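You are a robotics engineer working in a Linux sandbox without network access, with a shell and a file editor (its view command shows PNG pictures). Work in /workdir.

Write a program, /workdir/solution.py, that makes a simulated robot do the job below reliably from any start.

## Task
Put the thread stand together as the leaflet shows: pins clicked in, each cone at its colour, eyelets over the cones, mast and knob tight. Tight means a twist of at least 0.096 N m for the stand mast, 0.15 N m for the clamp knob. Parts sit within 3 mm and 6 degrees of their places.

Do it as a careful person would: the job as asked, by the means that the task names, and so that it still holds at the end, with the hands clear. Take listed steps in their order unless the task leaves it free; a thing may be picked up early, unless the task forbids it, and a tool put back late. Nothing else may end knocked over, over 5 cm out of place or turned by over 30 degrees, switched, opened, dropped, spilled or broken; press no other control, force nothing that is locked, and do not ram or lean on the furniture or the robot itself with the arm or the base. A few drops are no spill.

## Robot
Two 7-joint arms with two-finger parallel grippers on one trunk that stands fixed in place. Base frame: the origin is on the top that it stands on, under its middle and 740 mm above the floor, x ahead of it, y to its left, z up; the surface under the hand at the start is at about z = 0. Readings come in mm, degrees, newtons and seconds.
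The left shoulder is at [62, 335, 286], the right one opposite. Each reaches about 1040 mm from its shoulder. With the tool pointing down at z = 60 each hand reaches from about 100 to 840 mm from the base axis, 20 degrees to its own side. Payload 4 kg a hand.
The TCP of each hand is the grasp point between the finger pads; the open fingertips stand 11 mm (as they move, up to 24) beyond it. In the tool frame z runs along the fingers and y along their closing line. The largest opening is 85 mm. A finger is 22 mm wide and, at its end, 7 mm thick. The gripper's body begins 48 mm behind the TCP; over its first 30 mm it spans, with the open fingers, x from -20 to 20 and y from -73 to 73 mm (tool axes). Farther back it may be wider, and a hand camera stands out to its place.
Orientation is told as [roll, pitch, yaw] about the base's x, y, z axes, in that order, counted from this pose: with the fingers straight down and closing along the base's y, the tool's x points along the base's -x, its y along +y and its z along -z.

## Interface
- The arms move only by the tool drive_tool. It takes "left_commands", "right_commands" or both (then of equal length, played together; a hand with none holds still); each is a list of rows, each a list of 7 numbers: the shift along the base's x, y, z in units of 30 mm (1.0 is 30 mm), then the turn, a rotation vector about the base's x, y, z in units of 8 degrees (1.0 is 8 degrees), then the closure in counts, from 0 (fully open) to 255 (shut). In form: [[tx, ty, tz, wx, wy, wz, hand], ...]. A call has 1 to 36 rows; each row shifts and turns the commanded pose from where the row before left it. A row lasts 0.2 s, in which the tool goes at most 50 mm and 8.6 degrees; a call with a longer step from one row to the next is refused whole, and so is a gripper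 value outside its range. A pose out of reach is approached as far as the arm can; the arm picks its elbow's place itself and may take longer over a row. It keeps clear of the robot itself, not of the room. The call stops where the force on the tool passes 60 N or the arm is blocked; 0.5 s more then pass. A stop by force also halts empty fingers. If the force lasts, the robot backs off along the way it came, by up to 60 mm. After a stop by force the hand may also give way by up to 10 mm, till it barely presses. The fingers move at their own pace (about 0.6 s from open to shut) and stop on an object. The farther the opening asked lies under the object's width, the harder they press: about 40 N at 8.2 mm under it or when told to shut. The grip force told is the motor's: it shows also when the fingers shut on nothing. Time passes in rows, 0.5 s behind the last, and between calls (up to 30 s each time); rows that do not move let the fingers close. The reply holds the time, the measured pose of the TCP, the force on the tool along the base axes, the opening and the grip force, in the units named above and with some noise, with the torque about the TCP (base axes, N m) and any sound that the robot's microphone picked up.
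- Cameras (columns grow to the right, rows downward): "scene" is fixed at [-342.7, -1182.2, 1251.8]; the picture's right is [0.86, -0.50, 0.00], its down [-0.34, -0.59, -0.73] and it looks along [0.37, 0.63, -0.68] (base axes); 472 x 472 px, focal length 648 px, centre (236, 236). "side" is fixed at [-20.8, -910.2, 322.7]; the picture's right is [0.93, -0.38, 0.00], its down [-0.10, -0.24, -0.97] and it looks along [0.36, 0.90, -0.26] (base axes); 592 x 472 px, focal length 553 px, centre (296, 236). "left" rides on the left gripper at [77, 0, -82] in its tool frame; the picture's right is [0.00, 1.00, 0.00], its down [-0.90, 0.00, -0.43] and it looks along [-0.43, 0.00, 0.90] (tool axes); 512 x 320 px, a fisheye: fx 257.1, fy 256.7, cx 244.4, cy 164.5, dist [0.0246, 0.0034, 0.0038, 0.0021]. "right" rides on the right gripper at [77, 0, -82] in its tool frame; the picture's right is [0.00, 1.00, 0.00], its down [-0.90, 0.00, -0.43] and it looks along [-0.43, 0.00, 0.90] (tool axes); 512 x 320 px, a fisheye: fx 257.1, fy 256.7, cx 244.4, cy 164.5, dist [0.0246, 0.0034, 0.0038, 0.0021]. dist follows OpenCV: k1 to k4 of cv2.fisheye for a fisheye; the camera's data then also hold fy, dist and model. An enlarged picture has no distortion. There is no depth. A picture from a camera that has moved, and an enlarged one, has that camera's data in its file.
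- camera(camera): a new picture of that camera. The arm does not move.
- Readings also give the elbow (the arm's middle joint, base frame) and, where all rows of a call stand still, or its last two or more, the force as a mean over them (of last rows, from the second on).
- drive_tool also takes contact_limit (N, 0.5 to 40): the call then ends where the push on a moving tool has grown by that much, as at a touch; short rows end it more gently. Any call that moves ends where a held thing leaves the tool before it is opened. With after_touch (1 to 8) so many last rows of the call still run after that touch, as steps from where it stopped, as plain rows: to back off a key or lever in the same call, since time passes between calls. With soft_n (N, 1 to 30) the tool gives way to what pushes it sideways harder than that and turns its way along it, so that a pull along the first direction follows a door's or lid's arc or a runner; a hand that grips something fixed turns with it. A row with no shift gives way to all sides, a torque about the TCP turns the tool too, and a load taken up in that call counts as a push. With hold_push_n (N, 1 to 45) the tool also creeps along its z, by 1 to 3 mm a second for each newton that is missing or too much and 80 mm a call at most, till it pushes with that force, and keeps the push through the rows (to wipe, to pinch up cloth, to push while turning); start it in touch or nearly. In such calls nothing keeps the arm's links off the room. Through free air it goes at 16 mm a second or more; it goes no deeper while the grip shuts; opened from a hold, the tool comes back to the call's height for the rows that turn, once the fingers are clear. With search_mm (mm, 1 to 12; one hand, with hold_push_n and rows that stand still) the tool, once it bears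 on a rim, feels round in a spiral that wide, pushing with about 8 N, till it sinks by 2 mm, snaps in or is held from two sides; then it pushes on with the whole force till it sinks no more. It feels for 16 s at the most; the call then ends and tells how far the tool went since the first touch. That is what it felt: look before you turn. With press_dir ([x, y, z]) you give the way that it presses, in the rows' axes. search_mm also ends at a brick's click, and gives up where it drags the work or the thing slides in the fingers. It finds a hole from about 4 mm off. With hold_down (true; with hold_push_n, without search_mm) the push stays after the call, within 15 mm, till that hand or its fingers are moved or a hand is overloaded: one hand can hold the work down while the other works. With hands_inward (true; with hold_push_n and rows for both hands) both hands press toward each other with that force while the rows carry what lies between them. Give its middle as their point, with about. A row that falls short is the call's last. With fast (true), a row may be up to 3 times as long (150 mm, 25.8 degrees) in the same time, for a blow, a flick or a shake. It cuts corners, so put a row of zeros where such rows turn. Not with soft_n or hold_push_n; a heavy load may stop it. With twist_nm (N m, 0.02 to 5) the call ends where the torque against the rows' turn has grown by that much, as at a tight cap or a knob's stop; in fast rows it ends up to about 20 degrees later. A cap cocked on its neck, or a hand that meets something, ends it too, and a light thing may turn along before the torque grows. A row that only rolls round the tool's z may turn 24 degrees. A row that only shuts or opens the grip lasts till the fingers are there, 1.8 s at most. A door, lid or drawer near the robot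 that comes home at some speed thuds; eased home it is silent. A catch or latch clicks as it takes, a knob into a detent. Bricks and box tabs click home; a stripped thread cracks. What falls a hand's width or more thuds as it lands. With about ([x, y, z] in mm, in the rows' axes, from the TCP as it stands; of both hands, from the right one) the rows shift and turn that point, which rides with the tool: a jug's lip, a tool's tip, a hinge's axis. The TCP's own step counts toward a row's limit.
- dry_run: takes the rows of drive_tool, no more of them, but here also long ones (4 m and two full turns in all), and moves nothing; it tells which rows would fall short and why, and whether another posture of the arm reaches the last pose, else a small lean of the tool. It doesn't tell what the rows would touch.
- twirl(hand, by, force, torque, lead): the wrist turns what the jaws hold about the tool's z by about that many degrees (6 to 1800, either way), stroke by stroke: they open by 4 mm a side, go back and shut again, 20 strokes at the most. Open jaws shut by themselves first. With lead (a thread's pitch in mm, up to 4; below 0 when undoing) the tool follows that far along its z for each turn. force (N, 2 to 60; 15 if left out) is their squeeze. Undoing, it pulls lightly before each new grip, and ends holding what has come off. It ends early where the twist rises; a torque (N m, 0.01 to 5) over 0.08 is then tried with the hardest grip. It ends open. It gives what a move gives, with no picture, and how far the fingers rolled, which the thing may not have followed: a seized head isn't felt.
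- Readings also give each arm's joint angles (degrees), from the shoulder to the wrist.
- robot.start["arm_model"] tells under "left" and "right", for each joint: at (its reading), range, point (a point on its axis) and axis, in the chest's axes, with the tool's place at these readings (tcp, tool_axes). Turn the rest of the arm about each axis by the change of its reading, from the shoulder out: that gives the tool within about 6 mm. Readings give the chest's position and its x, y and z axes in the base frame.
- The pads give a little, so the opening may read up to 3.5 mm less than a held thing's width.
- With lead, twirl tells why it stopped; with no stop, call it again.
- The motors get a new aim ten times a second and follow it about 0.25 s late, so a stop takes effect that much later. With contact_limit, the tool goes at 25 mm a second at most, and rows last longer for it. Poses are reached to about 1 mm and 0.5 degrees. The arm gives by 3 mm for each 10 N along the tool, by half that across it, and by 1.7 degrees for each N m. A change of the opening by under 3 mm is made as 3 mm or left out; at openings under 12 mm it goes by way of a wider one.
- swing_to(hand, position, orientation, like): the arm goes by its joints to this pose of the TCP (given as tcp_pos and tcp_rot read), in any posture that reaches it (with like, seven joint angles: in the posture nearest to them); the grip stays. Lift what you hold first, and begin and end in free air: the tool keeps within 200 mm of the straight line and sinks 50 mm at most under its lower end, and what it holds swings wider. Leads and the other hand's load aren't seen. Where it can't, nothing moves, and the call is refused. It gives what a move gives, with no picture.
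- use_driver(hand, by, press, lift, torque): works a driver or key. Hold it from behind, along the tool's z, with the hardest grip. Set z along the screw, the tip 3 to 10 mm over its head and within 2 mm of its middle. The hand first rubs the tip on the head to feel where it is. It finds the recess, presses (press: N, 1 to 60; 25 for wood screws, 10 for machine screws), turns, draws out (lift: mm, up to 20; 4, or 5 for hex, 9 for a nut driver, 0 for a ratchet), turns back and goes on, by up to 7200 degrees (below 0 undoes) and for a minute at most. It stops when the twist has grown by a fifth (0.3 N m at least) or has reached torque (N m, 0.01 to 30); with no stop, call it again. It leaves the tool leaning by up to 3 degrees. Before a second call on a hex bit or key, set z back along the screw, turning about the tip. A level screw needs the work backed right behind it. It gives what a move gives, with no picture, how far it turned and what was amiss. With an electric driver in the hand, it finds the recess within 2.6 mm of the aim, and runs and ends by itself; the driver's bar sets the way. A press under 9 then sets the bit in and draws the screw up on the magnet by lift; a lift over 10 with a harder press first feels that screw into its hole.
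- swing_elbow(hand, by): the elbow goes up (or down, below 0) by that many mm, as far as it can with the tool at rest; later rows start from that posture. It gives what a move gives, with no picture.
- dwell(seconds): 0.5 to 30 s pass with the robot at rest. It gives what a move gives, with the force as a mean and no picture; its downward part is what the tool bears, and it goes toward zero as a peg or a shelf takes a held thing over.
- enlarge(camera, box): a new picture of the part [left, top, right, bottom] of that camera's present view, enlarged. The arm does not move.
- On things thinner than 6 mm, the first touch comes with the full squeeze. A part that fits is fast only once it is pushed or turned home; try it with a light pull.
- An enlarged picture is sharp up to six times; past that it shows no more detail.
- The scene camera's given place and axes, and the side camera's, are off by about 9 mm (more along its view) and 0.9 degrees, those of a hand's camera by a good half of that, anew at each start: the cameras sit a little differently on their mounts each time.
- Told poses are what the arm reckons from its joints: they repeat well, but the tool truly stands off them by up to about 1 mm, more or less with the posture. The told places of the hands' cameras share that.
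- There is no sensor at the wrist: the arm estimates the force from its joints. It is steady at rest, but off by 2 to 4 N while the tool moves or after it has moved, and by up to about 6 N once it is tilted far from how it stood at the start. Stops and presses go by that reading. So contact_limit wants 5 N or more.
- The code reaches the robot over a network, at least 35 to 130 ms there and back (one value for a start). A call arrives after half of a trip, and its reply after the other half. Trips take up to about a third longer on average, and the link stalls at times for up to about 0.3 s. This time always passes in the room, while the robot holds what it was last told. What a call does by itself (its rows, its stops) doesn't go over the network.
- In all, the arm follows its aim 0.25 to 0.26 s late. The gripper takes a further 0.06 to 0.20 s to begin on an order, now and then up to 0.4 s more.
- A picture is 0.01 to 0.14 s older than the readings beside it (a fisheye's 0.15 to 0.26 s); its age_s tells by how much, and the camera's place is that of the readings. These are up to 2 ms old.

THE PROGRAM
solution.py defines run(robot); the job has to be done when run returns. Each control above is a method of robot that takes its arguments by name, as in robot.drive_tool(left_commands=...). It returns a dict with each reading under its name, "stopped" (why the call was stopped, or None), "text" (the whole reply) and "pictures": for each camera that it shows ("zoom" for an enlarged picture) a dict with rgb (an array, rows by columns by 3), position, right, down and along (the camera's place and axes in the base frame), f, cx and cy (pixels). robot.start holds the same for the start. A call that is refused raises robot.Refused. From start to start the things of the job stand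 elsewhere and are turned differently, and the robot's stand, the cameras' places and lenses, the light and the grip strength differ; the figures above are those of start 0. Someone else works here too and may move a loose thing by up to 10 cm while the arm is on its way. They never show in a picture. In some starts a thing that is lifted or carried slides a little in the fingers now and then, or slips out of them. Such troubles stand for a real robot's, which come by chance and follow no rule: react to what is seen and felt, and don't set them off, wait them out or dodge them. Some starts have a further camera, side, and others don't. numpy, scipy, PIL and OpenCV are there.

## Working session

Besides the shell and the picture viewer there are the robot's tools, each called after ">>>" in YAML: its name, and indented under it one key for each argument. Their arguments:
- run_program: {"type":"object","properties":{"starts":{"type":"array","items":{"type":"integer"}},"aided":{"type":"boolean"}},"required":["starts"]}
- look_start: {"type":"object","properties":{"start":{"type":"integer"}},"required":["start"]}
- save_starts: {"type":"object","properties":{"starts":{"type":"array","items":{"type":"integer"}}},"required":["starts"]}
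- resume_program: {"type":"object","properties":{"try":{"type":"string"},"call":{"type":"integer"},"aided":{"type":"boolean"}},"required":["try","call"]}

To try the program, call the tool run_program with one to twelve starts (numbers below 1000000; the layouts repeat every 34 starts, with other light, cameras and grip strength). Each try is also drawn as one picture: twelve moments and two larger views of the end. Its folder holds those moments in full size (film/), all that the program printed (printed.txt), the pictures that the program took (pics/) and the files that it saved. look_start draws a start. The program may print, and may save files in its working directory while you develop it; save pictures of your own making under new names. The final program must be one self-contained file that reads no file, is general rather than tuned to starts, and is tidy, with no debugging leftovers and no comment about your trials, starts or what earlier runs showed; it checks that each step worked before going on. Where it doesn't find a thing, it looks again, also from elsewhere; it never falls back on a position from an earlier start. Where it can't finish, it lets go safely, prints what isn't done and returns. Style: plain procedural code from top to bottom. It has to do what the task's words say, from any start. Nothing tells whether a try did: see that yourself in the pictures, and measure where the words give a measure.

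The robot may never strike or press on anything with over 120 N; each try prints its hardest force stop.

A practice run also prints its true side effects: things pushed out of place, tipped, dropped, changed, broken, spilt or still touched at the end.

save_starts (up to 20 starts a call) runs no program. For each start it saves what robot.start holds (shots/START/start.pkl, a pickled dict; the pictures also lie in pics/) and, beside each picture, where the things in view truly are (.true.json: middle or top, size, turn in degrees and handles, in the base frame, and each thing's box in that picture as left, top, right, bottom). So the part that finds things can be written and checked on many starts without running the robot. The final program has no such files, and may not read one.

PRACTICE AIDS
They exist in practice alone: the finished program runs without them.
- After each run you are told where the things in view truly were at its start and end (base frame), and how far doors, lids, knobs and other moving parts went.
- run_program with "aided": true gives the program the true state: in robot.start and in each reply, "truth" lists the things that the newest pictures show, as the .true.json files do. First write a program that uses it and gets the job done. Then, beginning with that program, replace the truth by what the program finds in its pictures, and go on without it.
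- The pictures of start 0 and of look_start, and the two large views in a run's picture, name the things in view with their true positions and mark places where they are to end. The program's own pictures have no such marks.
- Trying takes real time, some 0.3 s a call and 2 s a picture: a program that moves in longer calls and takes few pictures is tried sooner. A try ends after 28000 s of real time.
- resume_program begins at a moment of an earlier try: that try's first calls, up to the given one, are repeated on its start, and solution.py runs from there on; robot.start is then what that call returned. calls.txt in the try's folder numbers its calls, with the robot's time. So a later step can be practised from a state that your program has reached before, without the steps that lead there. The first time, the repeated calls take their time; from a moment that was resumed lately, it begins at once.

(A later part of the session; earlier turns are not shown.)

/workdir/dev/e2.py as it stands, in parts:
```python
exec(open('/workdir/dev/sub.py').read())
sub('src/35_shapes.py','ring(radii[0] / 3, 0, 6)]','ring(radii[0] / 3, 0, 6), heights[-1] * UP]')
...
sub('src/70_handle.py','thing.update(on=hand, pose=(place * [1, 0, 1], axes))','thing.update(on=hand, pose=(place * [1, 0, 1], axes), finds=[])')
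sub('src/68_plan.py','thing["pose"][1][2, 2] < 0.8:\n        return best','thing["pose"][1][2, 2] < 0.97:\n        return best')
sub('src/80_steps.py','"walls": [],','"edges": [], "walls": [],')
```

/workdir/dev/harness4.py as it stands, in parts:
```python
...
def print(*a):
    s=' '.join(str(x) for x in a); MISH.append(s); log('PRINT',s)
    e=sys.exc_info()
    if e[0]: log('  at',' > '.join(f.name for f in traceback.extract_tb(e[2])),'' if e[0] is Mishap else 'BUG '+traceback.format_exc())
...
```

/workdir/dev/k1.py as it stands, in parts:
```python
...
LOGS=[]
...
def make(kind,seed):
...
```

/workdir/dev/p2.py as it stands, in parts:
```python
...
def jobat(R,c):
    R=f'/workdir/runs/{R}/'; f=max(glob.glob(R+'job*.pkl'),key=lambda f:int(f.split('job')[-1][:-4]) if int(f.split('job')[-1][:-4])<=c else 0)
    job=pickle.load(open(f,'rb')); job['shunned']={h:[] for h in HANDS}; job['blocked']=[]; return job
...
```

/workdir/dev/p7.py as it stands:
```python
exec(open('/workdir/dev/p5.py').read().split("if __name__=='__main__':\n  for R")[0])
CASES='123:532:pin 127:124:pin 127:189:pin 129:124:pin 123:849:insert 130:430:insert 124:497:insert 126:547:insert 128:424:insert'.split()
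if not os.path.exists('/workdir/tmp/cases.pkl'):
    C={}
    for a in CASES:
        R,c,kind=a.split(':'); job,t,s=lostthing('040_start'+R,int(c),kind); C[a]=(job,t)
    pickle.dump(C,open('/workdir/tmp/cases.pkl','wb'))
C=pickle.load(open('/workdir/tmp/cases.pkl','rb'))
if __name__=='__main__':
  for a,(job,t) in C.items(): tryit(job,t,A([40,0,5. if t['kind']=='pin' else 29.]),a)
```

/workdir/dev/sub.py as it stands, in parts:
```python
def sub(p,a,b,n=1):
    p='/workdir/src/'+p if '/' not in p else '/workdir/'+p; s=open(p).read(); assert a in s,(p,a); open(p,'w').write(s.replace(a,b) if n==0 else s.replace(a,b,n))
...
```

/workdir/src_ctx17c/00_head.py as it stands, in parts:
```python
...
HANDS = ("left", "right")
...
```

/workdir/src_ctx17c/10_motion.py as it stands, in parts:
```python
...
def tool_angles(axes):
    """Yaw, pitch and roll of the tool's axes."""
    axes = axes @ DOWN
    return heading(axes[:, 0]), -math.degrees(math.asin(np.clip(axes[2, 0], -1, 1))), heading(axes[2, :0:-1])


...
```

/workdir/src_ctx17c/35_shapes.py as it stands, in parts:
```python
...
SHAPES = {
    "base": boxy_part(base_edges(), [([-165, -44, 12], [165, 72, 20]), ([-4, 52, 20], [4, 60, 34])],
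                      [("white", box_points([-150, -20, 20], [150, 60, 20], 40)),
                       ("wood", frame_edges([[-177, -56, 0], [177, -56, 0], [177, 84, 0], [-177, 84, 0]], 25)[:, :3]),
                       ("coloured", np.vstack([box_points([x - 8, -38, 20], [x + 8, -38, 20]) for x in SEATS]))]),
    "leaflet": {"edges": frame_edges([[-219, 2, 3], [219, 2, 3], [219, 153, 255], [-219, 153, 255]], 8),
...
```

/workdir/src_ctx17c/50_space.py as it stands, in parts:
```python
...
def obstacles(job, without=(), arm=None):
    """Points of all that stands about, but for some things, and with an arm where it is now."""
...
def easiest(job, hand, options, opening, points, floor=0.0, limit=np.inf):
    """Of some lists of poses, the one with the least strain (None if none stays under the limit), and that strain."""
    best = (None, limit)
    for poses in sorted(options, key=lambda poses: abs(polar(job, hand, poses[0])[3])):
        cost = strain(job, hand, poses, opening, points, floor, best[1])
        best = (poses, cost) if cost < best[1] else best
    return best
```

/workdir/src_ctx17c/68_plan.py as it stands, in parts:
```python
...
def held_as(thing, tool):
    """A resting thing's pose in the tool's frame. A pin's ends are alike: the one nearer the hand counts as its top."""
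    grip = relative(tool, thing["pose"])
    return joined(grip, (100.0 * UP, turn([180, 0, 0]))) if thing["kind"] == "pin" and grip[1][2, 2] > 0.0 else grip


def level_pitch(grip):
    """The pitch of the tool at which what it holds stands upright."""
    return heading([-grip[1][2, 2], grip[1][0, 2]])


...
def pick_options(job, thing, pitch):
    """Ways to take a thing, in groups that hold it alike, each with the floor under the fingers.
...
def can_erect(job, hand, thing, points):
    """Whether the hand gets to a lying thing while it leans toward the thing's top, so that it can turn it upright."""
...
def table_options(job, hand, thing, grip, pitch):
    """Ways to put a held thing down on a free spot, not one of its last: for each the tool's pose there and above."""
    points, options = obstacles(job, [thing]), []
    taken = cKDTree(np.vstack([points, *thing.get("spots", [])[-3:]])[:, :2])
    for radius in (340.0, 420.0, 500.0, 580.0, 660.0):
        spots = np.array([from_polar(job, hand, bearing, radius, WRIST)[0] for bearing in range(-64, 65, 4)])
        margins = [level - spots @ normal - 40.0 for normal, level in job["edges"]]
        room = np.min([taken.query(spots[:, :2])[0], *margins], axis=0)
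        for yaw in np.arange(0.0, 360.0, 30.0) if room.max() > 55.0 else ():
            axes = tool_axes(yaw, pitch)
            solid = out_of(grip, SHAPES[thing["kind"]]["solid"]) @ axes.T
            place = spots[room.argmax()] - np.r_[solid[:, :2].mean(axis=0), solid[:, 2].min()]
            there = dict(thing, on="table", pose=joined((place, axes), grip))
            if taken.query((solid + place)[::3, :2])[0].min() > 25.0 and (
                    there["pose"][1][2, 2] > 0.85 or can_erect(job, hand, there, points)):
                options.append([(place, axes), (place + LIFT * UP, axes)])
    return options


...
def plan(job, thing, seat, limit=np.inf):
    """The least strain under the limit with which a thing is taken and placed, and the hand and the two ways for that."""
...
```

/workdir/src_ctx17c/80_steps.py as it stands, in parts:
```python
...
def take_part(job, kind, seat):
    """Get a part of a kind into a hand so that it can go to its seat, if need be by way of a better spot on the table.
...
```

View /workdir/tmp/m.png

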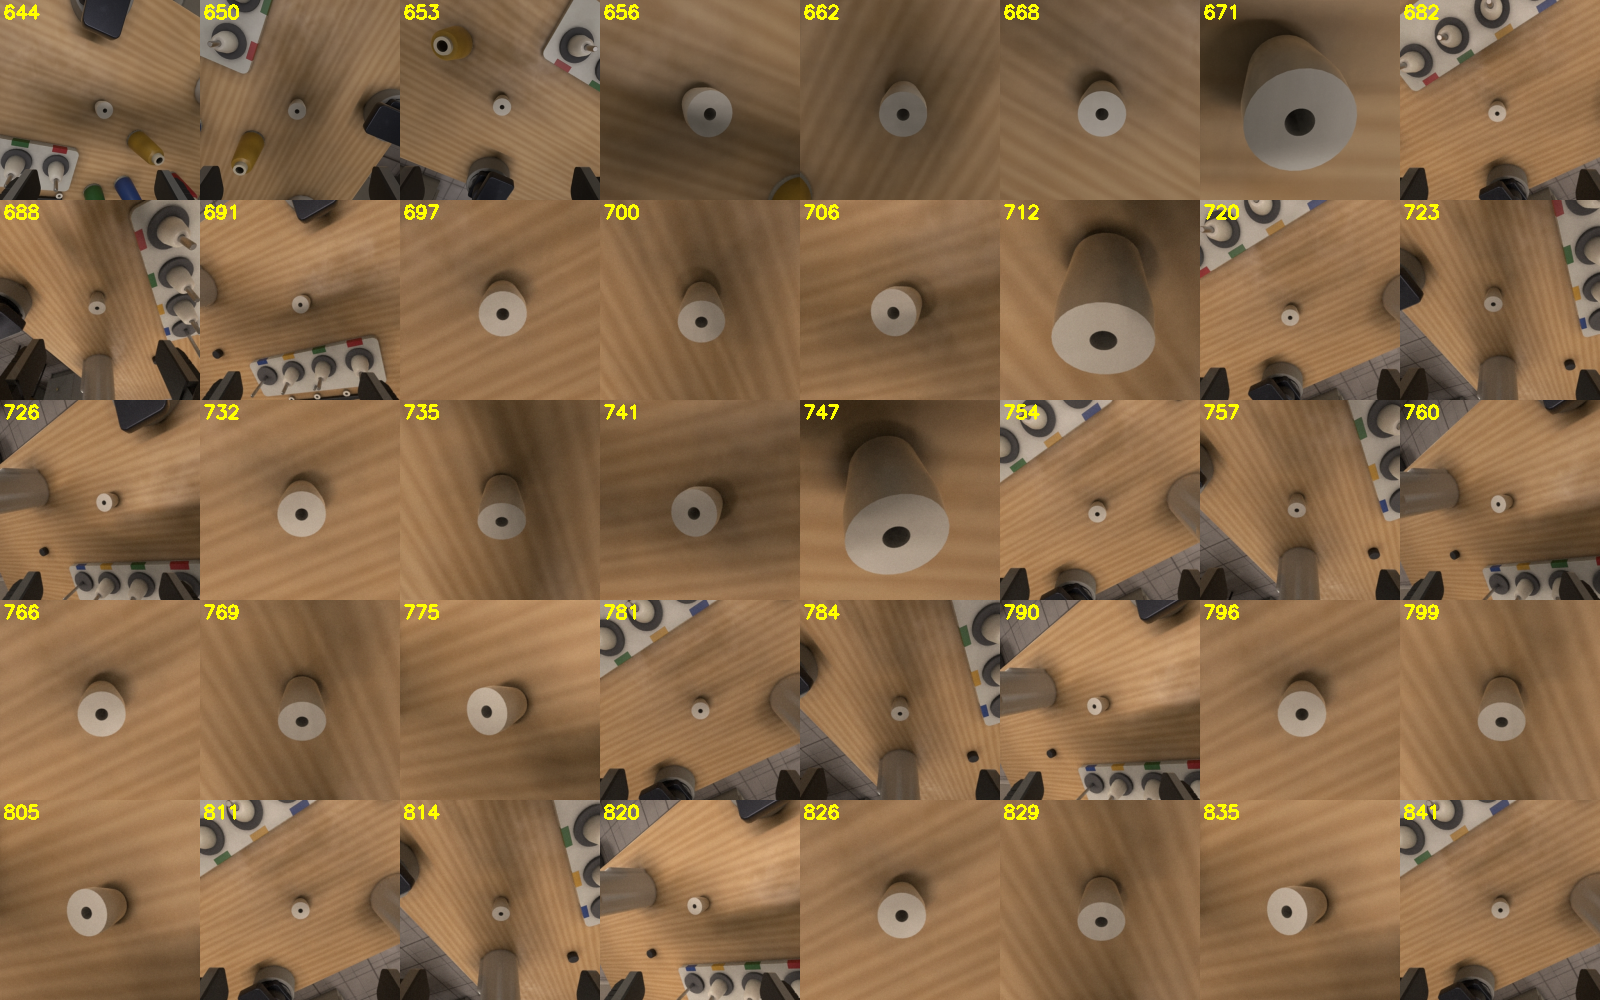

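```bash
cd /workdir && cat src/45_table.py; cat dev/harness4.py
```

```text
# Finding things on the table

def ramp(values, start, end):
    return np.clip((values - start) / (end - start), 0.0, 1.0)


def tints(picture):
    """Per pixel, compared with the wooden top: how much redder, bluer and brighter it is, as logarithms."""
    logs = np.log(cv2.GaussianBlur(picture["rgb"].astype(np.float32), (0, 0), 0.8) + 6.0)
    redder, bluer, brighter = logs[..., 0] - logs[..., 1], logs[..., 2] - logs[..., 1], logs[..., 1]
    wood = np.abs(redder - bluer - np.percentile(redder - bluer, 90)) < 0.15
    redder, bluer, brighter = (v - np.median(v[wood]) for v in (redder, bluer, brighter))
    wood = ((np.abs(redder) < 0.08) & (np.abs(bluer) < 0.08) & (brighter > -0.9)).astype(np.float32)
    total, weight = (cv2.GaussianBlur(cv2.resize(v, None, fx=0.125, fy=0.125, interpolation=cv2.INTER_AREA), (0, 0), 4.0)
                     for v in (wood * brighter, wood))
    return redder, bluer, brighter - cv2.resize(total / (weight + 1e-4), wood.shape[::-1])


def materials(picture):
    """For each kind of surface, how much each pixel looks like it."""
    redder, bluer, brighter = tints(picture)
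    maps = {"red": ramp(redder, 0.3, 0.55), "green": ramp(-redder, 0.25, 0.4) * ramp(bluer, 0.25, 0.1),
            "yellow": ramp(-bluer, 0.2, 0.35) * ramp(redder, -0.25, -0.1), "blue": ramp(bluer, 0.45, 0.6)}
    shine = np.ones((1 + 2 * int(0.025 * picture["f"]),) * 2, np.uint8)
    maps = {colour: cv2.morphologyEx(values, cv2.MORPH_CLOSE, shine) for colour, values in maps.items()}
    maps["coloured"] = np.max(list(maps.values()), axis=0)
    maps["grey"] = np.maximum(ramp(bluer - redder, 0.1, 0.28), ramp(brighter, -0.8, -1.2)) * (1.0 - maps["coloured"])
    maps["white"] = maps["grey"] * ramp(brighter, -0.35, -0.1)
    maps["dark"] = maps["grey"] * ramp(brighter, -0.15, -0.35)
    maps["wood"] = 1.0 - np.maximum(maps["grey"], maps["coloured"])
    darker = cv2.morphologyEx(brighter, cv2.MORPH_BLACKHAT, np.ones((int(0.18 * picture["f"]),) * 2, np.uint8))
    maps["shaded"] = maps["grey"] * ramp(darker, 0.04, 0.14)
    maps["bare"] = maps["wood"] + maps["white"]
    maps["rack"] = maps["wood"] * ramp(redder - bluer - 0.3 * brighter, 0.05, 0.16)
    return maps


def blank(mask, camera, points, margin, whole=False):
    """Blank out some points in a camera's mask with a margin in mm: each by itself, or all that lies between them."""
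    points = points[(points - camera["place"]) @ camera["axes"][:, 2] > 10.0]
    radii = margin * camera["focus"][0] / np.linalg.norm(points - camera["place"], axis=1)
    spots = np.c_[project(camera, points), radii].clip(-9000, 9000).round().astype(np.int32)
    for u, v, radius in spots.tolist():
        cv2.circle(mask, (u, v), radius, 0.0, -1)
    if whole and len(spots):
        cv2.fillConvexPoly(mask, cv2.convexHull(spots[:, :2].copy()), 0.0)


def table_view(job, pictures, low, high, known=None):
    """What the pictures show of a stretch of the table, to be laid onto a grid.

    The fingers are left out. So are, if given, some known things, and then also the robot and what is beyond the table."""
    x, y = np.meshgrid(np.arange(low[0], high[0], CELL), np.arange(low[1], high[1], CELL), indexing="ij")
    sights = []
    for picture in pictures:
        camera, clear = camera_of(picture, job["mount"][picture["hand"]]), np.ones(picture["rgb"].shape[:2], np.float32)
        fingers = np.vstack([box_points(*box, 4.0) for box in gripper_boxes(picture["opening"])])
        blank(clear, camera, out_of(picture["tool"], fingers), 3.5)
        if known is not None:
            for thing in known:
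                blank(clear, camera, solid_of(job, thing), 6.0, whole=thing["kind"] != "bar")
            for part in trunk_parts(job):
                blank(clear, camera, part, 10.0, whole=True)
            for normal, level in job["edges"]:
                beyond = box_points([level + 8.0, -900, 0], [level + 56.0, 900, 0], 16.0)
                blank(clear, camera, beyond @ turn([0, 0, heading(normal)]).T, 14.0)
        clear[[0, -1]] = clear[:, [0, -1]] = 0.0
        sights.append({"camera": camera, "clear": clear, "maps": materials(picture)})
    return {"pictures": pictures, "grid": np.stack([x, y, 0.0 * x], axis=-1), "sights": sights, "layers": {}}


def layer(view, material, height):
    """Over the grid: how far the pictures agree on the material at that height. One sight of wood shows it is empty."""
    if (material, height) not in view["layers"]:
        seen = []
        for sight in view["sights"]:
            maps = [sight["maps"][material], sight["maps"]["wood"], np.ones_like(sight["clear"])]
            pixels = project(sight["camera"], view["grid"] + height * UP)
            seen.append(sample(np.dstack(maps) * sight["clear"][..., None], pixels))
        like, wood, count = np.sum(seen, axis=0).transpose(2, 0, 1)
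        if material in ("wood", "bare"):
            share = np.max(seen, axis=0)[..., 0]
        else:
            share = like / (0.7 * like + (0.7 if material == "rack" else 2.0) * np.abs(wood - like * (material == "rack"))
                            + 0.3 * count + 0.2)
        view["layers"][material, height] = share
    return view["layers"][material, height]


def match(view, patches, yaw):
    """Over the grid: how well a shape's patches of material are met with the shape resting there."""
    rows, columns = view["grid"].shape[:2]
    score = np.ones((rows, columns), np.float32)
    for material, points in patches:
        total = np.zeros_like(score)
        for x, y, z in points @ turn([0, 0, yaw]).T:
            i, j = round(x / CELL), round(y / CELL)
            if abs(i) < rows and abs(j) < columns:
                moved = layer(view, material, 4 * round(z / 4))[max(i, 0):rows + min(i, 0), max(j, 0):columns + min(j, 0)]
                total[max(-i, 0):rows - max(i, 0), max(-j, 0):columns - max(j, 0)] += moved
        score *= 0.05 + total / len(points)
    return score ** (1.0 / len(patches))


def stance(shape, tilt, floor):
    """A shape's pose when it rests at a tilt with its middle over the origin, and the patches that it shows then."""
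    if tilt == 0 and floor == 0:
        return upright(0, 0), shape["patches"]
    solid = shape["solid"] @ turn([0, tilt, 0]).T
    low, high = solid.min(axis=0), solid.max(axis=0)
    pose = (np.r_[-(low + high)[:2] / 2.0, floor - low[2]], turn([0, tilt, 0]))
    x, y = (high - low)[:2] / 2.0 + 9.0
    border = frame_edges([[-x, -y, floor], [x, -y, floor], [x, y, floor], [-x, y, floor]], 20)[:, :3]
    patches = [("shaded" if floor and material == "white" else material, out_of(pose, points))
               for material, points in shape.get("fallen", shape["patches"])]
    return pose, [patch for patch in patches if patch[0] != "wood"] + [("bare", border)]


def floor_under(job, points):
    """The height of what a thing would rest on at the points: the base's top or the table."""
    beside = np.abs(into(job["base"]["pose"], points) - [0.0, 14.0, 0.0]) - [165.0, 58.0, np.inf]
    return BASE_TOP * (beside.max(axis=-1) < 0.0)


def free_cells(job, view, shape, taken, floor, margin):
    """The cells at which a shape could rest on this floor, within the table's edges and away from points already taken."""
    grid, taken = view["grid"], taken[(taken[:, 2] > floor + 2.0) & (taken[:, 2] < floor + 60.0)]
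    free = (floor_under(job, grid) == floor if job["base"]["on"] else np.ones(grid.shape[:2])).astype(np.uint8)
    for normal, level in job["edges"]:
        free[grid @ normal > level - margin] = 0
    for i, j in np.unique(np.round((taken[:, :2] - grid[0, 0, :2]) / CELL).astype(int), axis=0).tolist():
        cv2.circle(free, (j, i), min(3, round(shape["solid"][:, 0].max() / CELL)), 0, -1)
    return free


def likely_places(view, patches, yaws, free):
    """The few poses on free cells at which the patches are best met, with their scores."""
    scores = np.array([match(view, patches, yaw) for yaw in yaws])
    best, places = scores.max(axis=0), []
    for _ in range(4):
        i, j = np.unravel_index((best * free).argmax(), best.shape)
        places.append(((view["grid"][i, j], turn([0, 0, yaws[scores[:, i, j].argmax()]])), float(best[i, j] * free[i, j])))
        cv2.circle(free, (int(j), int(i)), 6, 0, -1)
    return [(pose, score) for pose, score in places if score > max(0.7 * places[0][1], 0.1)]


def middle_of(shape, pose):
    solid = out_of(pose, shape["solid"])
    return (solid.min(axis=0) + solid.max(axis=0)) / 2.0


def fit_on_table(job, pictures, shape, pose, width, screens=()):
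    """Seek the shape's edges within a width round a pose and fit them. Gives the pose and the share of edges met."""
    freedoms, grids = ON_TABLE, [np.linspace(-width, width, 21)] * 2
    if "round" not in shape or abs(pose[1][2, 2]) < 0.99:
        swing = math.degrees(width / max(shape["size"] / 2.0, 30.0))
        freedoms = np.vstack([ON_TABLE, about(UP, middle_of(shape, pose), pose)])
        grids = [np.linspace(-width, width, 13)] * 2 + [np.linspace(-swing, swing, 9)]
    pose = search_pose(job, pictures, shape, pose, freedoms, grids, screens)
    return refine_pose(job, pictures, shape, pose, freedoms, screens, 0.3 + width / 5.0)


def set_free(job, pictures, shape, pose, share, screens):
    """Where a fit on the table leaves many edges unmet, the shape may also lean or lie higher. Gives the better fit."""
    free = (pose, share)
    for reach in (7.0, 4.0) if share < 0.8 else ():
        free = refine_pose(job, pictures, shape, free[0], np.eye(6), screens, reach)
    sunk = min(0.0, out_of(free[0], shape["solid"])[:, 2].min())
    return max((pose, share), (shifted(free[0], -sunk * UP), 0.85 * free[1]), key=lambda entry: entry[1])


def fit_freely(job, pictures, shape, pose, width, screens=()):
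    return set_free(job, pictures, shape, *fit_on_table(job, pictures, shape, pose, width, screens), screens)


def fit_leaning(job, pictures, shape, pose, screens):
    """The same for a rod that stands loose in a hole and may lean in it."""
    leans = np.eye(6)[[3, 4]]
    pose = search_pose(job, pictures, shape, pose, leans, [np.linspace(-6.0, 6.0, 25)] * 2, screens)
    return refine_pose(job, pictures, shape, pose, np.vstack([ON_TABLE, leans]), screens, 1.2)


def in_base(job, shape, pose):
    """Whether the shape would reach into the stand's base, where nothing can be."""
    solid, (low, high) = into(job["base"]["pose"], out_of(pose, shape["solid"])), np.array(BASE_BLOCK["box"])
    return shape is not SHAPES["base"] and bool(((solid > low + [3, 4, -9]) & (solid < high - [3, 4, 4])).all(axis=1).any())


def spot(job, view, kind, taken, fallen=False):
    """Where a thing of this kind stands or, if it may have fallen, lies. Gives the pose and how sure that is (0 to 1).

    The patches leave open which end of a lying thing is which, and of a stubby one even how it is turned."""
    shape, found = SHAPES[kind], [(None, 0.0)]
    for tilt, floor in itertools.product(shape["tilts"], (0.0, BASE_TOP)) if fallen else [(0, 0.0)]:
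        resting, patches = stance(shape, tilt, floor)
        yaws = [0.0] if "round" in shape and tilt % 180 == 0 else np.arange(-180.0, 180.0, 3.0)
        free = free_cells(job, view, shape, taken, floor, 22.0 if fallen else -30.0)
        for place, score in likely_places(view, patches, yaws, free):
            screens = screens_for(job, {"pose": place, "on": None}) if fallen else ()
            guesses = [joined(place, joined(upright(0, 0, 0, yaw), resting))
                       for yaw in (range(0, 360, 180 if shape["size"] > 50.0 else 36) if tilt % 180 else [0])]
            fits = [fit_on_table(job, view["pictures"], shape, guess, 15.0 if "cone" in kind else 9.0, screens)
                    for guess in guesses]
            for pose, share in sorted(fits, key=lambda entry: -entry[1])[:2]:
                if fallen:
                    pose, share = set_free(job, view["pictures"], shape, pose, share, screens)
                    if in_base(job, shape, pose) or np.linalg.norm(taken - middle_of(shape, pose), axis=1).min() < 5.0:
                        continue
                found.append((pose, score * share / shape["plainness"]))
    return max(found, key=lambda entry: entry[1])


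import sys,pickle,time,traceback
A=np.array; np.set_printoptions(suppress=True,precision=1,linewidth=200)
_run=run; J={}; N=[0]; CALLS=[0]; MISH=[]; _print=print
def print(*a):
    s=' '.join(str(x) for x in a); MISH.append(s); log('PRINT',s)
    e=sys.exc_info()
    if e[0]: log('  at',' > '.join(f.name for f in traceback.extract_tb(e[2])),'' if e[0] is Mishap else 'BUG '+traceback.format_exc())
def log(*a): _print(f"[{CALLS[0]} {J['job']['now']['t'] if J else 0:.0f}]",*a,file=LOG)
def st(job,h):
    r=job['now']; return f"{h[0]} {A(r[h+'_tcp_pos'])} {A(r[h+'_tcp_rot'])} F{A(r[h+'_force'])} op {r[h+'_opening']}/{r[h+'_gripper_force']} q{[int(x) for x in r[h+'_joint angles']]}"
_call=call
def call(job,control,**k):
    J['job']=job; r=_call(job,control,**k); CALLS[0]+=1
    extra=[l for l in r['text'].split('\n') if l.startswith(('heard','stopped','the ','fingers','strokes')) or 'reach' in l or 'short' in l]
    h=k.get('hand') or ('left' if 'left_commands' in k else 'right')
    if control not in('camera','enlarge') and (extra or 'contact_limit' in k or control!='drive_tool'): log('  ',control[:5],st(job,h),[e[:135] for e in extra])
    if r.get('truth'): J['truth']=r['truth']
    return r
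def dump(job,pic,shape,pose,tag,screens=()):
    cam=camera_of(pic,job['mount'][pic['hand']]); e=visible_edges(pic,cam,shape,pose,screens); im=pic['rgb'].copy()
    for u,v in project(cam,out_of(pose,e[:,:3])): cv2.circle(im,(int(round(u*8)),int(round(v*8))),7,(0,255,0),-1,cv2.LINE_AA,3)
    cv2.imwrite(f'o{CALLS[0]:03d}_{tag}.jpg',im[...,::-1],[1,80])
def kind_of(shape): return next((k for k,s in SHAPES.items() if s is shape),'ring').split()[-1]
def slim(p): return {k:v for k,v in p.items() if k!='slopes'}
def tilt(p): return math.degrees(math.acos(np.clip(p[1][2,2],-1,1)))
_fit=fit_on_table
def fit_on_table(job,pictures,shape,pose,width,screens=()):
    p2,s=_fit(job,pictures,shape,pose,width,screens)
    if len(pictures)==1 and not J.get('quiet'):
        log('fit',kind_of(shape),p2[0],f'{heading(p2[1][:,0]):.1f} d',p2[0]-pose[0],f'share {s:.2f}'); dump(job,pictures[0],shape,p2,kind_of(shape),screens)
    return p2,s
_free=fit_freely
def fit_freely(job,pictures,shape,pose,width,screens=()):
    q=J.get('quiet'); J['quiet']=True; p2,s=_free(job,pictures,shape,pose,width,screens); J['quiet']=q
    if not q:
        log('free',kind_of(shape),p2[0],f'{heading(p2[1][:,0]):.1f} tilt {tilt(p2):.1f} d',p2[0]-pose[0],f'share {s:.2f}'); dump(job,pictures[0],shape,p2,'free',screens)
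        pickle.dump(dict(P=[slim(p) for p in pictures],mount=job['mount'],kind=next(k for k,v in SHAPES.items() if v is shape),pose=pose,screens=screens),open(f'free{CALLS[0]:03d}.pkl','wb'))
    return p2,s
_spot=spot
def spot(job,view,kind,taken,fallen=False):
    J['quiet']=True; t0=time.process_time(); p,s=_spot(job,view,kind,taken,fallen); J['quiet']=False
    log('SPOTF' if fallen else 'spot',kind,None if p is None else (p[0],round(heading(p[1][:,0])),round(tilt(p))),f'{s:.2f} cpu {time.process_time()-t0:.0f}')
    if fallen and p is not None and len(view['pictures'])<4: dump(job,view['pictures'][0],SHAPES[kind],p,'spot')
    return p,s
_view=table_view
def table_view(job,pictures,low,high,known=None):
    pickle.dump(dict(P=[slim(p) for p in pictures],mount=job['mount'],low=low,high=high,known=None,things=job['things'],shoulder=job['shoulder'],edges=job['edges']),open(f'view{CALLS[0]:03d}.pkl','wb')); return _view(job,pictures,low,high,known)
_mount=fit_mount
def fit_mount(job,hand,pictures,base):
    J['quiet']=True; r=_mount(job,hand,pictures,base); J['quiet']=False; log('mount',hand,len(pictures),job['mount'][hand],r[0][0],f'{r[1]:.2f}'); return r
TN={'pad':'felt pad','insert':'cone insert','bar':'guide bar','cone':'thread cone','pin':'spool pin','mast':'mast','knob':'knob'}
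_held=fit_held
def fit_held(job,pic,kind,grip,swing):
    g,s=_held(job,pic,kind,grip,swing); P=joined(pic['tool'],g); dump(job,pic,SHAPES[kind],P,'held')
    pickle.dump(dict(pic=slim(pic),mount=job['mount'],kind=kind,grip=grip),open(f'held{CALLS[0]:03d}.pkl','wb'))
    c=out_of(P,A([0,-25.75,5]) if kind=='bar' else A([0,0,SHAPES[kind]['blocks'][0,5]/2])); tr=''
    T=[t for t in J.get('truth',[]) if TN[kind.split()[-1]] in t['name']]
    if T:
        t=min(T,key=lambda t:np.linalg.norm(t['centre']-c)); tr=f"true off {(t['centre']-c)@pic['tool'][1]} tilt {t['tilt']}"
    log('held',kind,g[0],'d',g[0]-grip[0],f'tilt {tilt(P):.1f} share {s:.2f}',tr); return g,s
def stilt(tool,g): return math.degrees(math.asin((tool[1]@g[1])[:,2]@unit(np.cross(tool[1][:,1],UP))))
_hpad=fit_held_pad
def fit_held_pad(job,pic,grip):
    g,s=_hpad(job,pic,grip); P=joined(pic['tool'],g); dump(job,pic,SHAPES['pad'],(P[0],P[1]*[1,(pic['opening']+.3)/58,1]),'held')
    pickle.dump(dict(pic=slim(pic),mount=job['mount'],kind='pad',grip=grip),open(f'held{CALLS[0]:03d}.pkl','wb'))
    c=out_of(P,4.5*UP); tr=''; T=[t for t in J.get('truth',[]) if 'felt' in t['name']]; J['share']=s
    if T:
        t=min(T,key=lambda t:np.linalg.norm(t['centre']-c)); tr=f"true off {(t['centre']-c)@pic['tool'][1]} tilt {t['tilt']}"
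    log('held pad',g[0],'d',g[0]-grip[0],f"tilt {stilt(pic['tool'],g):.1f} share {s:.2f} op {pic['opening']}",tr); return g,s
_pick=pick
def pick(job,hand,thing,poses):
    log('PICK',thing['kind'],hand,thing['pose'][0],'yaw,pitch',A(tool_angles(poses[0][1])[:2])); _pick(job,hand,thing,poses); log('  picked',st(job,hand))
_plan=plan
def plan(job,thing,seat,limit=np.inf):
    t0=time.process_time(); r=_plan(job,thing,seat,limit)
    if limit>0: log('plan',thing['kind'],'table' if seat is None else 'seat',f'{r[0]:.1f}',r[1],f'cpu {time.process_time()-t0:.0f}')
    return r
_bring=bring_over
def bring_over(job,hand,thing,seat):
    r=_bring(job,hand,thing,seat); log('  over',r[0]); return r
_put=put_down
def put_down(job,hand):
    log('PUT DOWN',hand); _put(job,hand)
_again=find_again
def find_again(job,thing):
    log('FIND AGAIN',thing['kind']); _again(job,thing); log('  found',thing['kind'],thing['on'],thing['pose'][0],round(tilt(thing['pose'])))
_bar=measure_bar
def measure_bar(job,hand,bar):
    a=_bar(job,hand,bar); T={t['name']:t for t in J.get('truth',[])}
    log('BAR askew',round(a,2),[(n,t.get('turn'),t.get('tilt')) for n,t in T.items() if 'guide' in n or 'base' in n]); return a
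_attempt=attempt
def attempt(job,name,action,arguments,tries=12):
    log('=====',name); pickle.dump(dict({k:v for k,v in job.items() if k!='robot'},now={k:v for k,v in job['now'].items() if k not in('pictures','truth')},step=name),open(f'job{CALLS[0]:03d}.pkl','wb')); return _attempt(job,name,action,arguments,tries)
def run(robot):
    global LOG
    LOG=open('log.txt','w',buffering=1); t0=time.time()
    try: (dev_run if 'dev_run' in globals() else _run)(robot)
    except Exception: log(traceback.format_exc()); MISH.append(traceback.format_exc()[-300:])
    _print('; '.join(MISH)[:500],f'real {time.time()-t0:.0f}')
_tp=thread_pad
def thread_pad(job,hand,pad,entry):
    m=pad.get('misses',0); y=pad['pose'][0][1]
    try: _tp(job,hand,pad,entry); log('PADTRY',hand,m,f"y {y:.1f} ok share {J['share']:.2f}",st(job,hand)[:60])
    except Mishap as e: log('PADTRY',hand,m,f'y {y:.1f} MISS',e); raise
_ease=ease_grip
def ease_grip(job,hand):
    c=CALLS[0]; r=_ease(job,hand); log('  ease',CALLS[0]-c,job['now'][hand+'_opening'],job['now'][hand+'_gripper_force']); return r
_shove=shove
def shove(job,thing):
    log('SHOVE',thing['kind'],thing['pose'][0]); _shove(job,thing); log('  SHOVED',thing['pose'][0])
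_way=make_way
def make_way(job,thing):
    log('MAKE WAY',thing['kind'],thing['pose'][0]); _way(job,thing)
```

```bash
cd /workdir && ls runs/053_start166/job*.pkl | tr '\n' ' '; cat dev/k1.py | head -60; cat dev/off.py | head -30; sed -n '/^def easiest/,/^def /p' src/50_space.py; sed -n '/^def clearance/,/^def /p' src/50_space.py
```

```text
runs/053_start166/job002.pkl runs/053_start166/job008.pkl runs/053_start166/job081.pkl runs/053_start166/job112.pkl runs/053_start166/job142.pkl runs/053_start166/job174.pkl runs/053_start166/job207.pkl runs/053_start166/job237.pkl runs/053_start166/job266.pkl runs/053_start166/job296.pkl runs/053_start166/job331.pkl runs/053_start166/job356.pkl runs/053_start166/job384.pkl runs/053_start166/job414.pkl runs/053_start166/job447.pkl runs/053_start166/job476.pkl runs/053_start166/job526.pkl runs/053_start166/job552.pkl runs/053_start166/job576.pkl runs/053_start166/job610.pkl runs/053_start166/job640.pkl runs/053_start166/job720.pkl runs/053_start166/job724.pkl # kinematic emulation of take_part for parts that rolled against something. args: kind n [seed]
exec(open('/workdir/dev/p8.py').read().split("if __name__=='__main__': mont")[0])
from multiprocessing import Pool
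import copy
cv2.setNumThreads(1)
LOGS=[]
def ease_arm(*a): pass
def make_room(*a): pass
def pick(job,hand,thing,poses): thing.update(on=hand,pose=squared(held_as(thing,poses[0])),taken=True)
def settle_pose(kind,pose):
    sh=SHAPES[kind]; t=math.degrees(math.acos(np.clip(pose[1][2,2],-1,1))); m=middle_of(sh,pose)
    if 'round' not in sh: return upright(*pose[0][:2],0,heading(pose[1][:,0]))
    if t<(27 if kind not in RODS else 4): return upright(*pose[0][:2])
    if kind in('insert','knob') and t>160: return lie(kind,*m[:2],0,0,180)
    return lie(kind,*m[:2],heading(pose[1][:,2]),0,sh['tilts'][1] if kind!='pad' else 0)
def put_down(job,hand):
    t=held_by(job,hand); poses,_=plan_place(job,hand,t,t['pose'],None)
    t.update(on='table',pose=settle_pose(t['kind'],joined(poses[0],t['pose']))); t.setdefault('spots',[]).append(middle_of(SHAPES[t['kind']],t['pose'])); LOGS.append('put '+(str.upper if t['pose'][1][2,2]>.9 else str)(t['kind'].split()[-1]))
def reach_in(job,hands,options,opening,without,guide): LOGS.append('shove'); return hands[0],None
def nudge(*a,**k): pass
def find_again(job,t): t['on']='table'
def make(kind,seed):
    r=np.random.default_rng(seed); R=r.choice(JOBS); job=jobat(R,140); job['aim']=dict.fromkeys(HANDS)
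    T=job['things']; rack=T[2]['pose']
    for t in T:
        if t['kind'] in RODS: t.update(on='rack',pose=t['home'])
    pins=[t for t in T if t['kind']=='pin']; n=r.integers(4)
    def seat(k,z,n):
        L=[t for t in T if t['kind']==k]
        for t,x in zip(L[:n],SEATS): t.update(on='stand',pose=upright(x,0,z))
        for t in L[n+1:]:
            t['kind']='spare '+k; SHAPES['spare '+k]=SHAPES[k]
        return L[min(n,3)]
    if kind=='pin': t=seat('pin',5,n); z=5.
    else:
        seat('pin',5,4); seat('pad',20,4); z=29.
        if kind=='insert': t=seat('insert',29,n)
        else: seat('insert',29,4); t=next(t for t in T if t['kind']==kind)
        if kind in('mast','knob'):
            for c,x in zip(COLOURS,SEATS): next(t for t in T if t['kind']==c+' cone').update(on='stand',pose=upright(x,0,29))
        if kind=='knob': T[-1].update(on='stand',pose=upright(0,56,20)); T[3].update(on='stand',pose=upright(0,56,220))
    S=A({'mast':[0,56,20.],'knob':[0,56,230.]}.get(kind,[SEATS[n],0,z])); a,b=t['pose'][0],out_of(job['base']['pose'],S); P=obstacles(job,[t]); P=P[P[:,2]<40]; K=cKDTree(P[:,:2]); tl=int(os.environ.get('T',SHAPES[kind]['tilts'][1]))
    for _ in range(999):
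        p=(a+(b-a)*r.random())[:2]+r.normal(0,30,2); yaw=r.uniform(0,360); pose=lie(kind,*p,yaw,0,tl); d=lambda pose:K.query(out_of(pose,SHAPES[kind]['solid'])[:,:2])
        if d(pose)[0].min()<8: continue
        for k in range(200):
            g,i=d(pose)
            if g.min()<4: break
            p=p+2*turn([0,0,yaw])[:2,1]; pose=lie(kind,*p,yaw,0,tl)
        else: continue
        way=turn([0,0,yaw])[:2,1]
        if r.random()<.6:   # swings till it lies along the obstacle
            for k in range(150):
                C=[(p+1.0*way,yaw+dy) for dy in (0,-1.5,1.5)]; C=[c for c in C if d(lie(kind,*c[0],c[1],0,tl))[0].min()>3.2]
                if not C: break
                p,yaw=C[0]
        if all(n_[:2]@p<l-40 for n_,l in job['edges']): break
    t.update(on='table',pose=lie(kind,*p,yaw,0,tl),taken=True); return job,t,S,R
def one(a):
    kind,seed=a; job,t,S,R=make(kind,seed); im=plot(job,t,f'{seed} {R[-3:]}'); LOGS.clear(); t0=time.time(); ok=False
import glob,pickle,time,sys,os
for f in sorted(glob.glob('/workdir/src/*.py')): exec(compile(open(f).read(),f,'exec'))
A=np.array; np.set_printoptions(suppress=True,precision=2,linewidth=200)
def up(x,y,z=0,yaw=0): return (A([x,y,z],float),turn([0,0,yaw]))
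RUNS=sorted(glob.glob('/workdir/runs/019_*'))
def load(R):
    G=pickle.load(open(R+'/geo.pkl','rb')); job=dict(mount={h:np.zeros(6) for h in HANDS},shoulder=G['shoulder'],lens=G['lens'],things=[])
    if os.path.exists(R+'/mount.pkl'): job['mount']=pickle.load(open(R+'/mount.pkl','rb'))
    return G,job
def tbase(G):
    t=[t for t in G['truth'] if t['name']=='stand base'][0]; R=turn([0,0,t['yaw']]); return (A([*t['centre'][:2],0])-14*R[:,1],R)
def overlay(job,pic,shape,pose,im=None,col=(0,255,0)):
    cam=camera_of(pic,job['mount'][pic['hand']]); e=visible_edges(pic,cam,shape,pose,()); im=pic['rgb'].copy() if im is None else im
    for u,v in project(cam,out_of(pose,e[:,:3])): cv2.circle(im,(int(round(u*8)),int(round(v*8))),5,col,-1,cv2.LINE_AA,3)
    return im
def mont(ims,cols,path='/workdir/tmp/m.png',scale=1):
    ims=[np.dstack([i]*3) if i.ndim==2 else i for i in ims]; ims=[np.clip(i*255,0,255).astype(np.uint8) if i.dtype!=np.uint8 else i for i in ims]
    ims+=[ims[0]*0]*(-len(ims)%cols); M=np.vstack([np.hstack(ims[k:k+cols]) for k in range(0,len(ims),cols)])
    cv2.imwrite(path,cv2.resize(M,None,fx=scale,fy=scale,interpolation=cv2.INTER_AREA)[...,::-1])
def easiest(job, hand, options, opening, points, floor=0.0, limit=np.inf):
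    """Of some lists of poses, the one with the least strain (None if none stays under the limit), and that strain."""
    best = (None, limit)
    for poses in sorted(options, key=lambda poses: abs(polar(job, hand, poses[0])[3])):
        cost = strain(job, hand, poses, opening, points, floor, best[1])
        best = (poses, cost) if cost < best[1] else best
    return best
def clearance(job, pose, opening, points, load=None, floor=0.0):
    """How far the hand and its load keep from the points, the walls and (but for the fingertips) the floor under them."""
    blocks = hand_blocks(opening)
    gap = gap_to_blocks(blocks, into(pose, points))
    if load:
        gap = min(gap, gap_to_blocks(SHAPES[load["kind"]]["blocks"], into(joined(pose, load["pose"]), points)))
    for normal, level in [(-UP, -floor), *job["walls"]]:
        way = normal @ pose[1]
        far = np.maximum(blocks[2:, :3] * way, blocks[2:, 3:6] * way).sum(axis=1) + blocks[2:, 6] * math.hypot(*way[:2])
        gap = min(gap, level - normal @ pose[0] - far.max())
    return gap


def posture(job, hand, pose):
```

```bash
cd /workdir && cat dev/p8.py | head -30; sed -n '60,$p' dev/k1.py; cat > dev/u1.py <<'EOF'
exec(open('/workdir/dev/k1.py').read().split("def make(kind")[0])
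job=jobat('runs/053_start166',414); job['aim']=dict.fromkeys(HANDS)
print(job['step'],[(t['kind'],t['on']) for t in job['things'] if t['kind']=='insert'])
t=[t for t in job['things'] if t['kind']=='insert' and t['on']=='table'][0]
for xy in ((170,80),(170,-40),(160,-150),(300,-330),(380,380)):
    t['pose']=lie('insert',*xy,0,0,180); t0=time.time()
    r=plan(job,t,None); print(xy,r[0],r[1],r[2] and tool_angles(r[2][0][1]),r[3] and (r[3][0][0],tool_angles(r[3][0][1])),f'{time.time()-t0:.0f}s')
    print('  options',[(p,len(pick_options(job,t,p))) for p in (-70,-50,-30,0,30,50,70)])
EOF
timeout 550 python3 dev/u1.py
```

```text
exec(open('/workdir/dev/p7.py').read().split("if __name__=='__main__':\n  for a")[0])
def plot(job,t,title,half=250):
    p=obstacles(job,[t]); p=p[p[:,2]<340]; s=solid_of(job,t); c=s.mean(0); im=np.full((400,400,3),255,np.uint8)
    px=lambda q:(int(200-(q[1]-c[1])*200/half),int(200-(q[0]-c[0])*200/half))
    for q in p[np.argsort(p[:,2])]: cv2.circle(im,px(q),1,(0,int(max(0,220-q[2]*2)),int(min(255,q[2]*2))),-1)
    for q in s: cv2.circle(im,px(q),1,(255,0,0),-1)
    cv2.putText(im,title+f' {c[:2].round()} z{s[:,2].min():.0f} t{t["pose"][1][2,2]:.2f}',(3,14),0,.42,(0,0,0),1); im[[0,-1]]=0; im[:,[0,-1]]=0
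    return im
if __name__=='__main__': mont([plot(job,t,a) for a,(job,t) in C.items()],3)
    kind,seed=a; job,t,S,R=make(kind,seed); im=plot(job,t,f'{seed} {R[-3:]}'); LOGS.clear(); t0=time.time(); ok=False
    for k in range(2):
        try: take_part(job,kind,S); ok=True; break
        except Mishap as e: LOGS.append('!'+str(e)[:12])
    return seed,ok,list(LOGS),time.time()-t0,im
JOBS=[f'040_start{s}' for s in range(122,131)]+[f'037_start{s}' for s in (100,101,102,103,104,105,106,108,109,111)]
if __name__=='__main__':
    seeds=[int(x) for x in sys.argv[3:]] or range(int(sys.argv[2]))
    with Pool(2) as Q: Rr=Q.map(one,[(sys.argv[1].replace('_',' '),s) for s in seeds],1)
    print(sum(r[1] for r in Rr),'of',len(Rr),'; '.join(f"{r[0]}{'' if r[1] else ' FAIL'}:{''.join(x[4] if x[0]=='p' else 'S' if x[0]=='s' else '!' for x in r[2])}" for r in Rr if r[2] or not r[1]))
    bad=[r[4] for r in Rr if not r[1]][:12]
    if bad: mont(bad,4,scale=.8)Traceback (most recent call last):
  File "/workdir/dev/u1.py", line 2, in <module>
    job=jobat('runs/053_start166',414); job['aim']=dict.fromkeys(HANDS)
  File "<string>", line 3, in jobat
ValueError: max() iterable argument is empty
```

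```bash
cd /workdir && sed -i "s#runs/053_start166#053_start166#" dev/u1.py && timeout 550 python3 dev/u1.py
```

```text
the insert at the blue mark [('insert', 'table'), ('insert', 'stand'), ('insert', 'stand'), ('insert', 'stand')]
(170, 80) inf None None None 6s
  options [(-70, 1), (-50, 1), (-30, 1), (0, 1), (30, 1), (50, 1), (70, 1)]
(170, -40) inf None None None 6s
  options [(-70, 1), (-50, 1), (-30, 1), (0, 1), (30, 1), (50, 1), (70, 1)]
(160, -150) inf None None None 7s
  options [(-70, 1), (-50, 1), (-30, 1), (0, 1), (30, 1), (50, 1), (70, 1)]
(300, -330) inf None None None 7s
  options [(-70, 1), (-50, 1), (-30, 1), (0, 1), (30, 1), (50, 1), (70, 1)]
(380, 380) inf None None None 1s
  options [(-70, 1), (-50, 1), (-30, 1), (0, 1), (30, 1), (50, 1), (70, 1)]
```

```bash
cd /workdir && cat > dev/u2.py <<'EOF'
exec(open('/workdir/dev/u1.py').read().split("for xy")[0])
t['pose']=lie('insert',170,-40,0,0,180); P=obstacles(job,[t])
for pitch in (-60,-50,-40,-30,30,40,50,60,70):
  for hand in HANDS:
    (floor,group),=pick_options(job,t,pitch)
    pk,c=easiest(job,hand,group,54.,P,floor)
    if not pk: print(pitch,hand,'no pick'); continue
    g=held_as(t,pk[0]); lv=level_pitch(g); w=lv-math.copysign(92,lv)
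    print(pitch,hand,f'{c:.0f} level {lv:.0f} wanted {w:.0f}',[(round(p),len(o),round(min(999,easiest(job,hand,o,50.,P,0.)[1]))) for p in np.unique(np.clip(w*np.linspace(0,1,7),-45,55)) if abs(w-p)<25 for o in [table_options(job,hand,t,g,p)]])
EOF
timeout 550 python3 dev/u2.py; sed -n '/^def strain/,/^def /p' src/50_space.py
```

```text
the insert at the blue mark [('insert', 'table'), ('insert', 'stand'), ('insert', 'stand'), ('insert', 'stand')]
-60 left no pick
-60 right no pick
-50 left 57 level 130 wanted 38 [(19, 0, 999), (25, 0, 999), (32, 7, 999), (38, 7, 999)]
-50 right 41 level 130 wanted 38 [(19, 0, 999), (25, 0, 999), (32, 1, 999), (38, 1, 999)]
-40 left 6 level 140 wanted 48 [(24, 0, 999), (32, 0, 999), (40, 7, 999), (48, 7, 999)]
-40 right 2 level 140 wanted 48 [(24, 0, 999), (32, 0, 999), (40, 1, 999), (48, 1, 999)]
-30 left 3 level 150 wanted 58 [(39, 0, 999), (48, 7, 999), (55, 7, 999)]
-30 right 2 level 150 wanted 58 [(39, 0, 999), (48, 1, 999), (55, 1, 999)]
30 left no pick
30 right no pick
40 left no pick
40 right no pick
50 left no pick
50 right no pick
60 left no pick
60 right no pick
70 left no pick
70 right no pick
def strain(job, hand, poses, opening, points, floor=0.0, limit=np.inf):
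    """A cost for working at these poses: low where the arm is at ease and the hand has room, endless where it cannot."""
    postures = [posture(job, hand, pose) for pose in poses]
    if min(slack for _, _, slack in postures) < 0.0:
        return np.inf
    across = np.sign(job["shoulder"][hand][1])
    cost = max((joints[6] / 45.0) ** 2 + (joints[4] / 20.0) ** 2 + ((joints[3] - 95.0) / 30.0) ** 4
               + (max(28.0 - joints[5], 0.0) / 5.0) ** 2 + (np.clip(across * joints[0] - 55.0, 0.0, 38.0) / 5.0) ** 2
               for joints, _, _ in postures)
    failures = sum(max((math.dist(pose[0], place) < 80.0) * (0.4 + 0.6 * (np.sum(pose[1] * axes) > 2.6)) for pose in poses)
                   for place, axes in job["shunned"][hand])
    cost += 9.0 * (5.0 ** failures - 1.0)
    for place, axes in job["blocked"]:
        cost += 150.0 * math.exp(-(math.dist(poses[0][0], place) / 20.0) ** 2) * (poses[0][1][:, 1] @ axes[:, 1]) ** 8
    gap = 25.0
    for pose in poses:
        if cost + (25.0 - gap) ** 2 / 6.0 >= limit or gap < 2.0:
            break
        gap = min(gap, clearance(job, pose, opening, points, floor=floor))
    return cost + (25.0 - gap) ** 2 / 6.0 if gap >= 2.0 else np.inf


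def easiest(job, hand, options, opening, points, floor=0.0, limit=np.inf):
```

```bash
cd /workdir && python3 - <<'EOF'
exec(open('dev/sub.py').read())
sub('68_plan.py','''    """Ways to put a held thing down on a free spot, not one of its last: for each the tool's pose there and above."""
    points, options = obstacles(job, [thing]), []
''','''    """Ways to put a held thing down on a free spot, not one of its last: for each the tool's pose there and above.

    It is to stand, or to lie so that it can be stood up. What stood on its head may lie in any way, as a first step."""
    points, options = obstacles(job, [thing]), []
    on_head = 180 in SHAPES[thing["kind"]]["tilts"] and abs(level_pitch(grip)) > 115.0
''')
sub('68_plan.py','''                    there["pose"][1][2, 2] > 0.85 or can_erect(job, hand, there, points)):''','''                    on_head or there["pose"][1][2, 2] > 0.85 or can_erect(job, hand, there, points)):''')
EOF
cat > dev/u3.py <<'EOF'
exec(open('/workdir/dev/u1.py').read().split("for xy")[0])
J0=copy.deepcopy(job)
def one(xy):
    job=copy.deepcopy(J0); t=[t for t in job['things'] if t['kind']=='insert' and t['on']=='table'][0]
    t.update(pose=lie('insert',*xy,0,0,180),taken=True); t0=time.time(); LOGS.clear()
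    try: take_part(job,'insert',A([120,0,29.])); LOGS.append('OK')
    except Mishap as e: LOGS.append(str(e))
    print(xy,LOGS,[s[:2].round() for s in t.get('spots',[])],f'{time.time()-t0:.0f}s',flush=True)
with Pool(2) as Q: Q.map(one,((170,80),(170,-40),(160,-150),(300,-330)),1)
EOF
timeout 200 python3 dev/u3.py; T=180 timeout 300 python3 dev/k1.py insert 10; sed -n '/^def attempt/,$p' src/80_steps.py; cat dev/res.py
```

```text
the insert at the blue mark [('insert', 'table'), ('insert', 'stand'), ('insert', 'stand'), ('insert', 'stand')]
(170, 80) ['put insert', 'put insert', 'put INSERT', 'OK'] [array([559., 296.]), array([476., 365.]), array([541., 185.])] 5s
(170, -40) ['put insert', 'put insert', 'put INSERT', 'OK'] [array([559., 296.]), array([476., 365.]), array([541., 185.])] 5s
(160, -150) ['put insert', 'put INSERT', 'OK'] [array([479., 301.]), array([ 339., -524.])] 4s
(300, -330) ['put insert', 'put INSERT', 'OK'] [array([535., 127.]), array([559., 287.])] 4s
10 of 10 0:iiI; 1:iiI; 2:iI; 3:iI; 4:iiI; 5:iiI; 6:iiI; 7:CiiI; 8:iiI; 9:iiI
def attempt(job, name, action, arguments, tries=12):
    """Do a step, and go on from where it stands when something goes wrong. Tells whether it is done."""
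    job.update(shunned={hand: [] for hand in HANDS}, blocked=[])
    for _ in range(tries):
        try:
            loosen_grips(job)
            action(job, *arguments)
            return True
        except Exception as mishap:
            print(f"{name}: {mishap}")
    return False


def park(job, hand):
    """Put down whatever is still held and take the hand well clear."""
    if held_by(job, hand):
        put_down(job, hand)
    home = from_polar(job, hand, 0.0, 290.0, 780.0)
    make_room(job, hand, [home])
    travel(job, hand, home)


def run(robot):
    job = new_job(robot)
    attempt(job, "raising the hands", raise_hands, [], 1)
    if not any(attempt(job, "the first look", survey, [variant], 1) for variant in range(3)):
        print("not done: any of it, for the parts were not found")
        return
    work = steps(job)
    while work and attempt(job, *work[0]):
        work.pop(0)
    for hand in HANDS:
        attempt(job, "clearing the hands", park, [hand], 3)
    if work:
        print("not done:", ", ".join(name for name, _, _ in work))


def load_job(robot, cands):
    r=robot.dwell(seconds=0.5); best=None
    for tr,c in cands:
        for l in open(f'/workdir/runs/{tr}/log.txt'):
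            if l.startswith(f'[{c} ') and '=====' in l:
                job=pickle.load(open(f'/workdir/runs/{tr}/job{c:03d}.pkl','rb'))
                d=abs(float(l.split()[1][:-1])-r['t'])+min(np.linalg.norm(job['aim'][h][0]-r[h+'_tcp_pos']) if job['aim'][h] else 5 for h in HANDS)
                if best is None or d<best[0]: best=(d,job,c,l.split('===== ')[1].strip())
    d,job,c,name=best; job.update(robot=robot,now=r); CALLS[0]=c+1; J['job']=job
    if 'mirror' not in job: job['mirror']={'left':np.ones(7),'right':A([-1,1,-1,1,-1,1,-1.])}
    log('resumed',name,d); return job,[s[0] for s in steps(job)].index(name)
```

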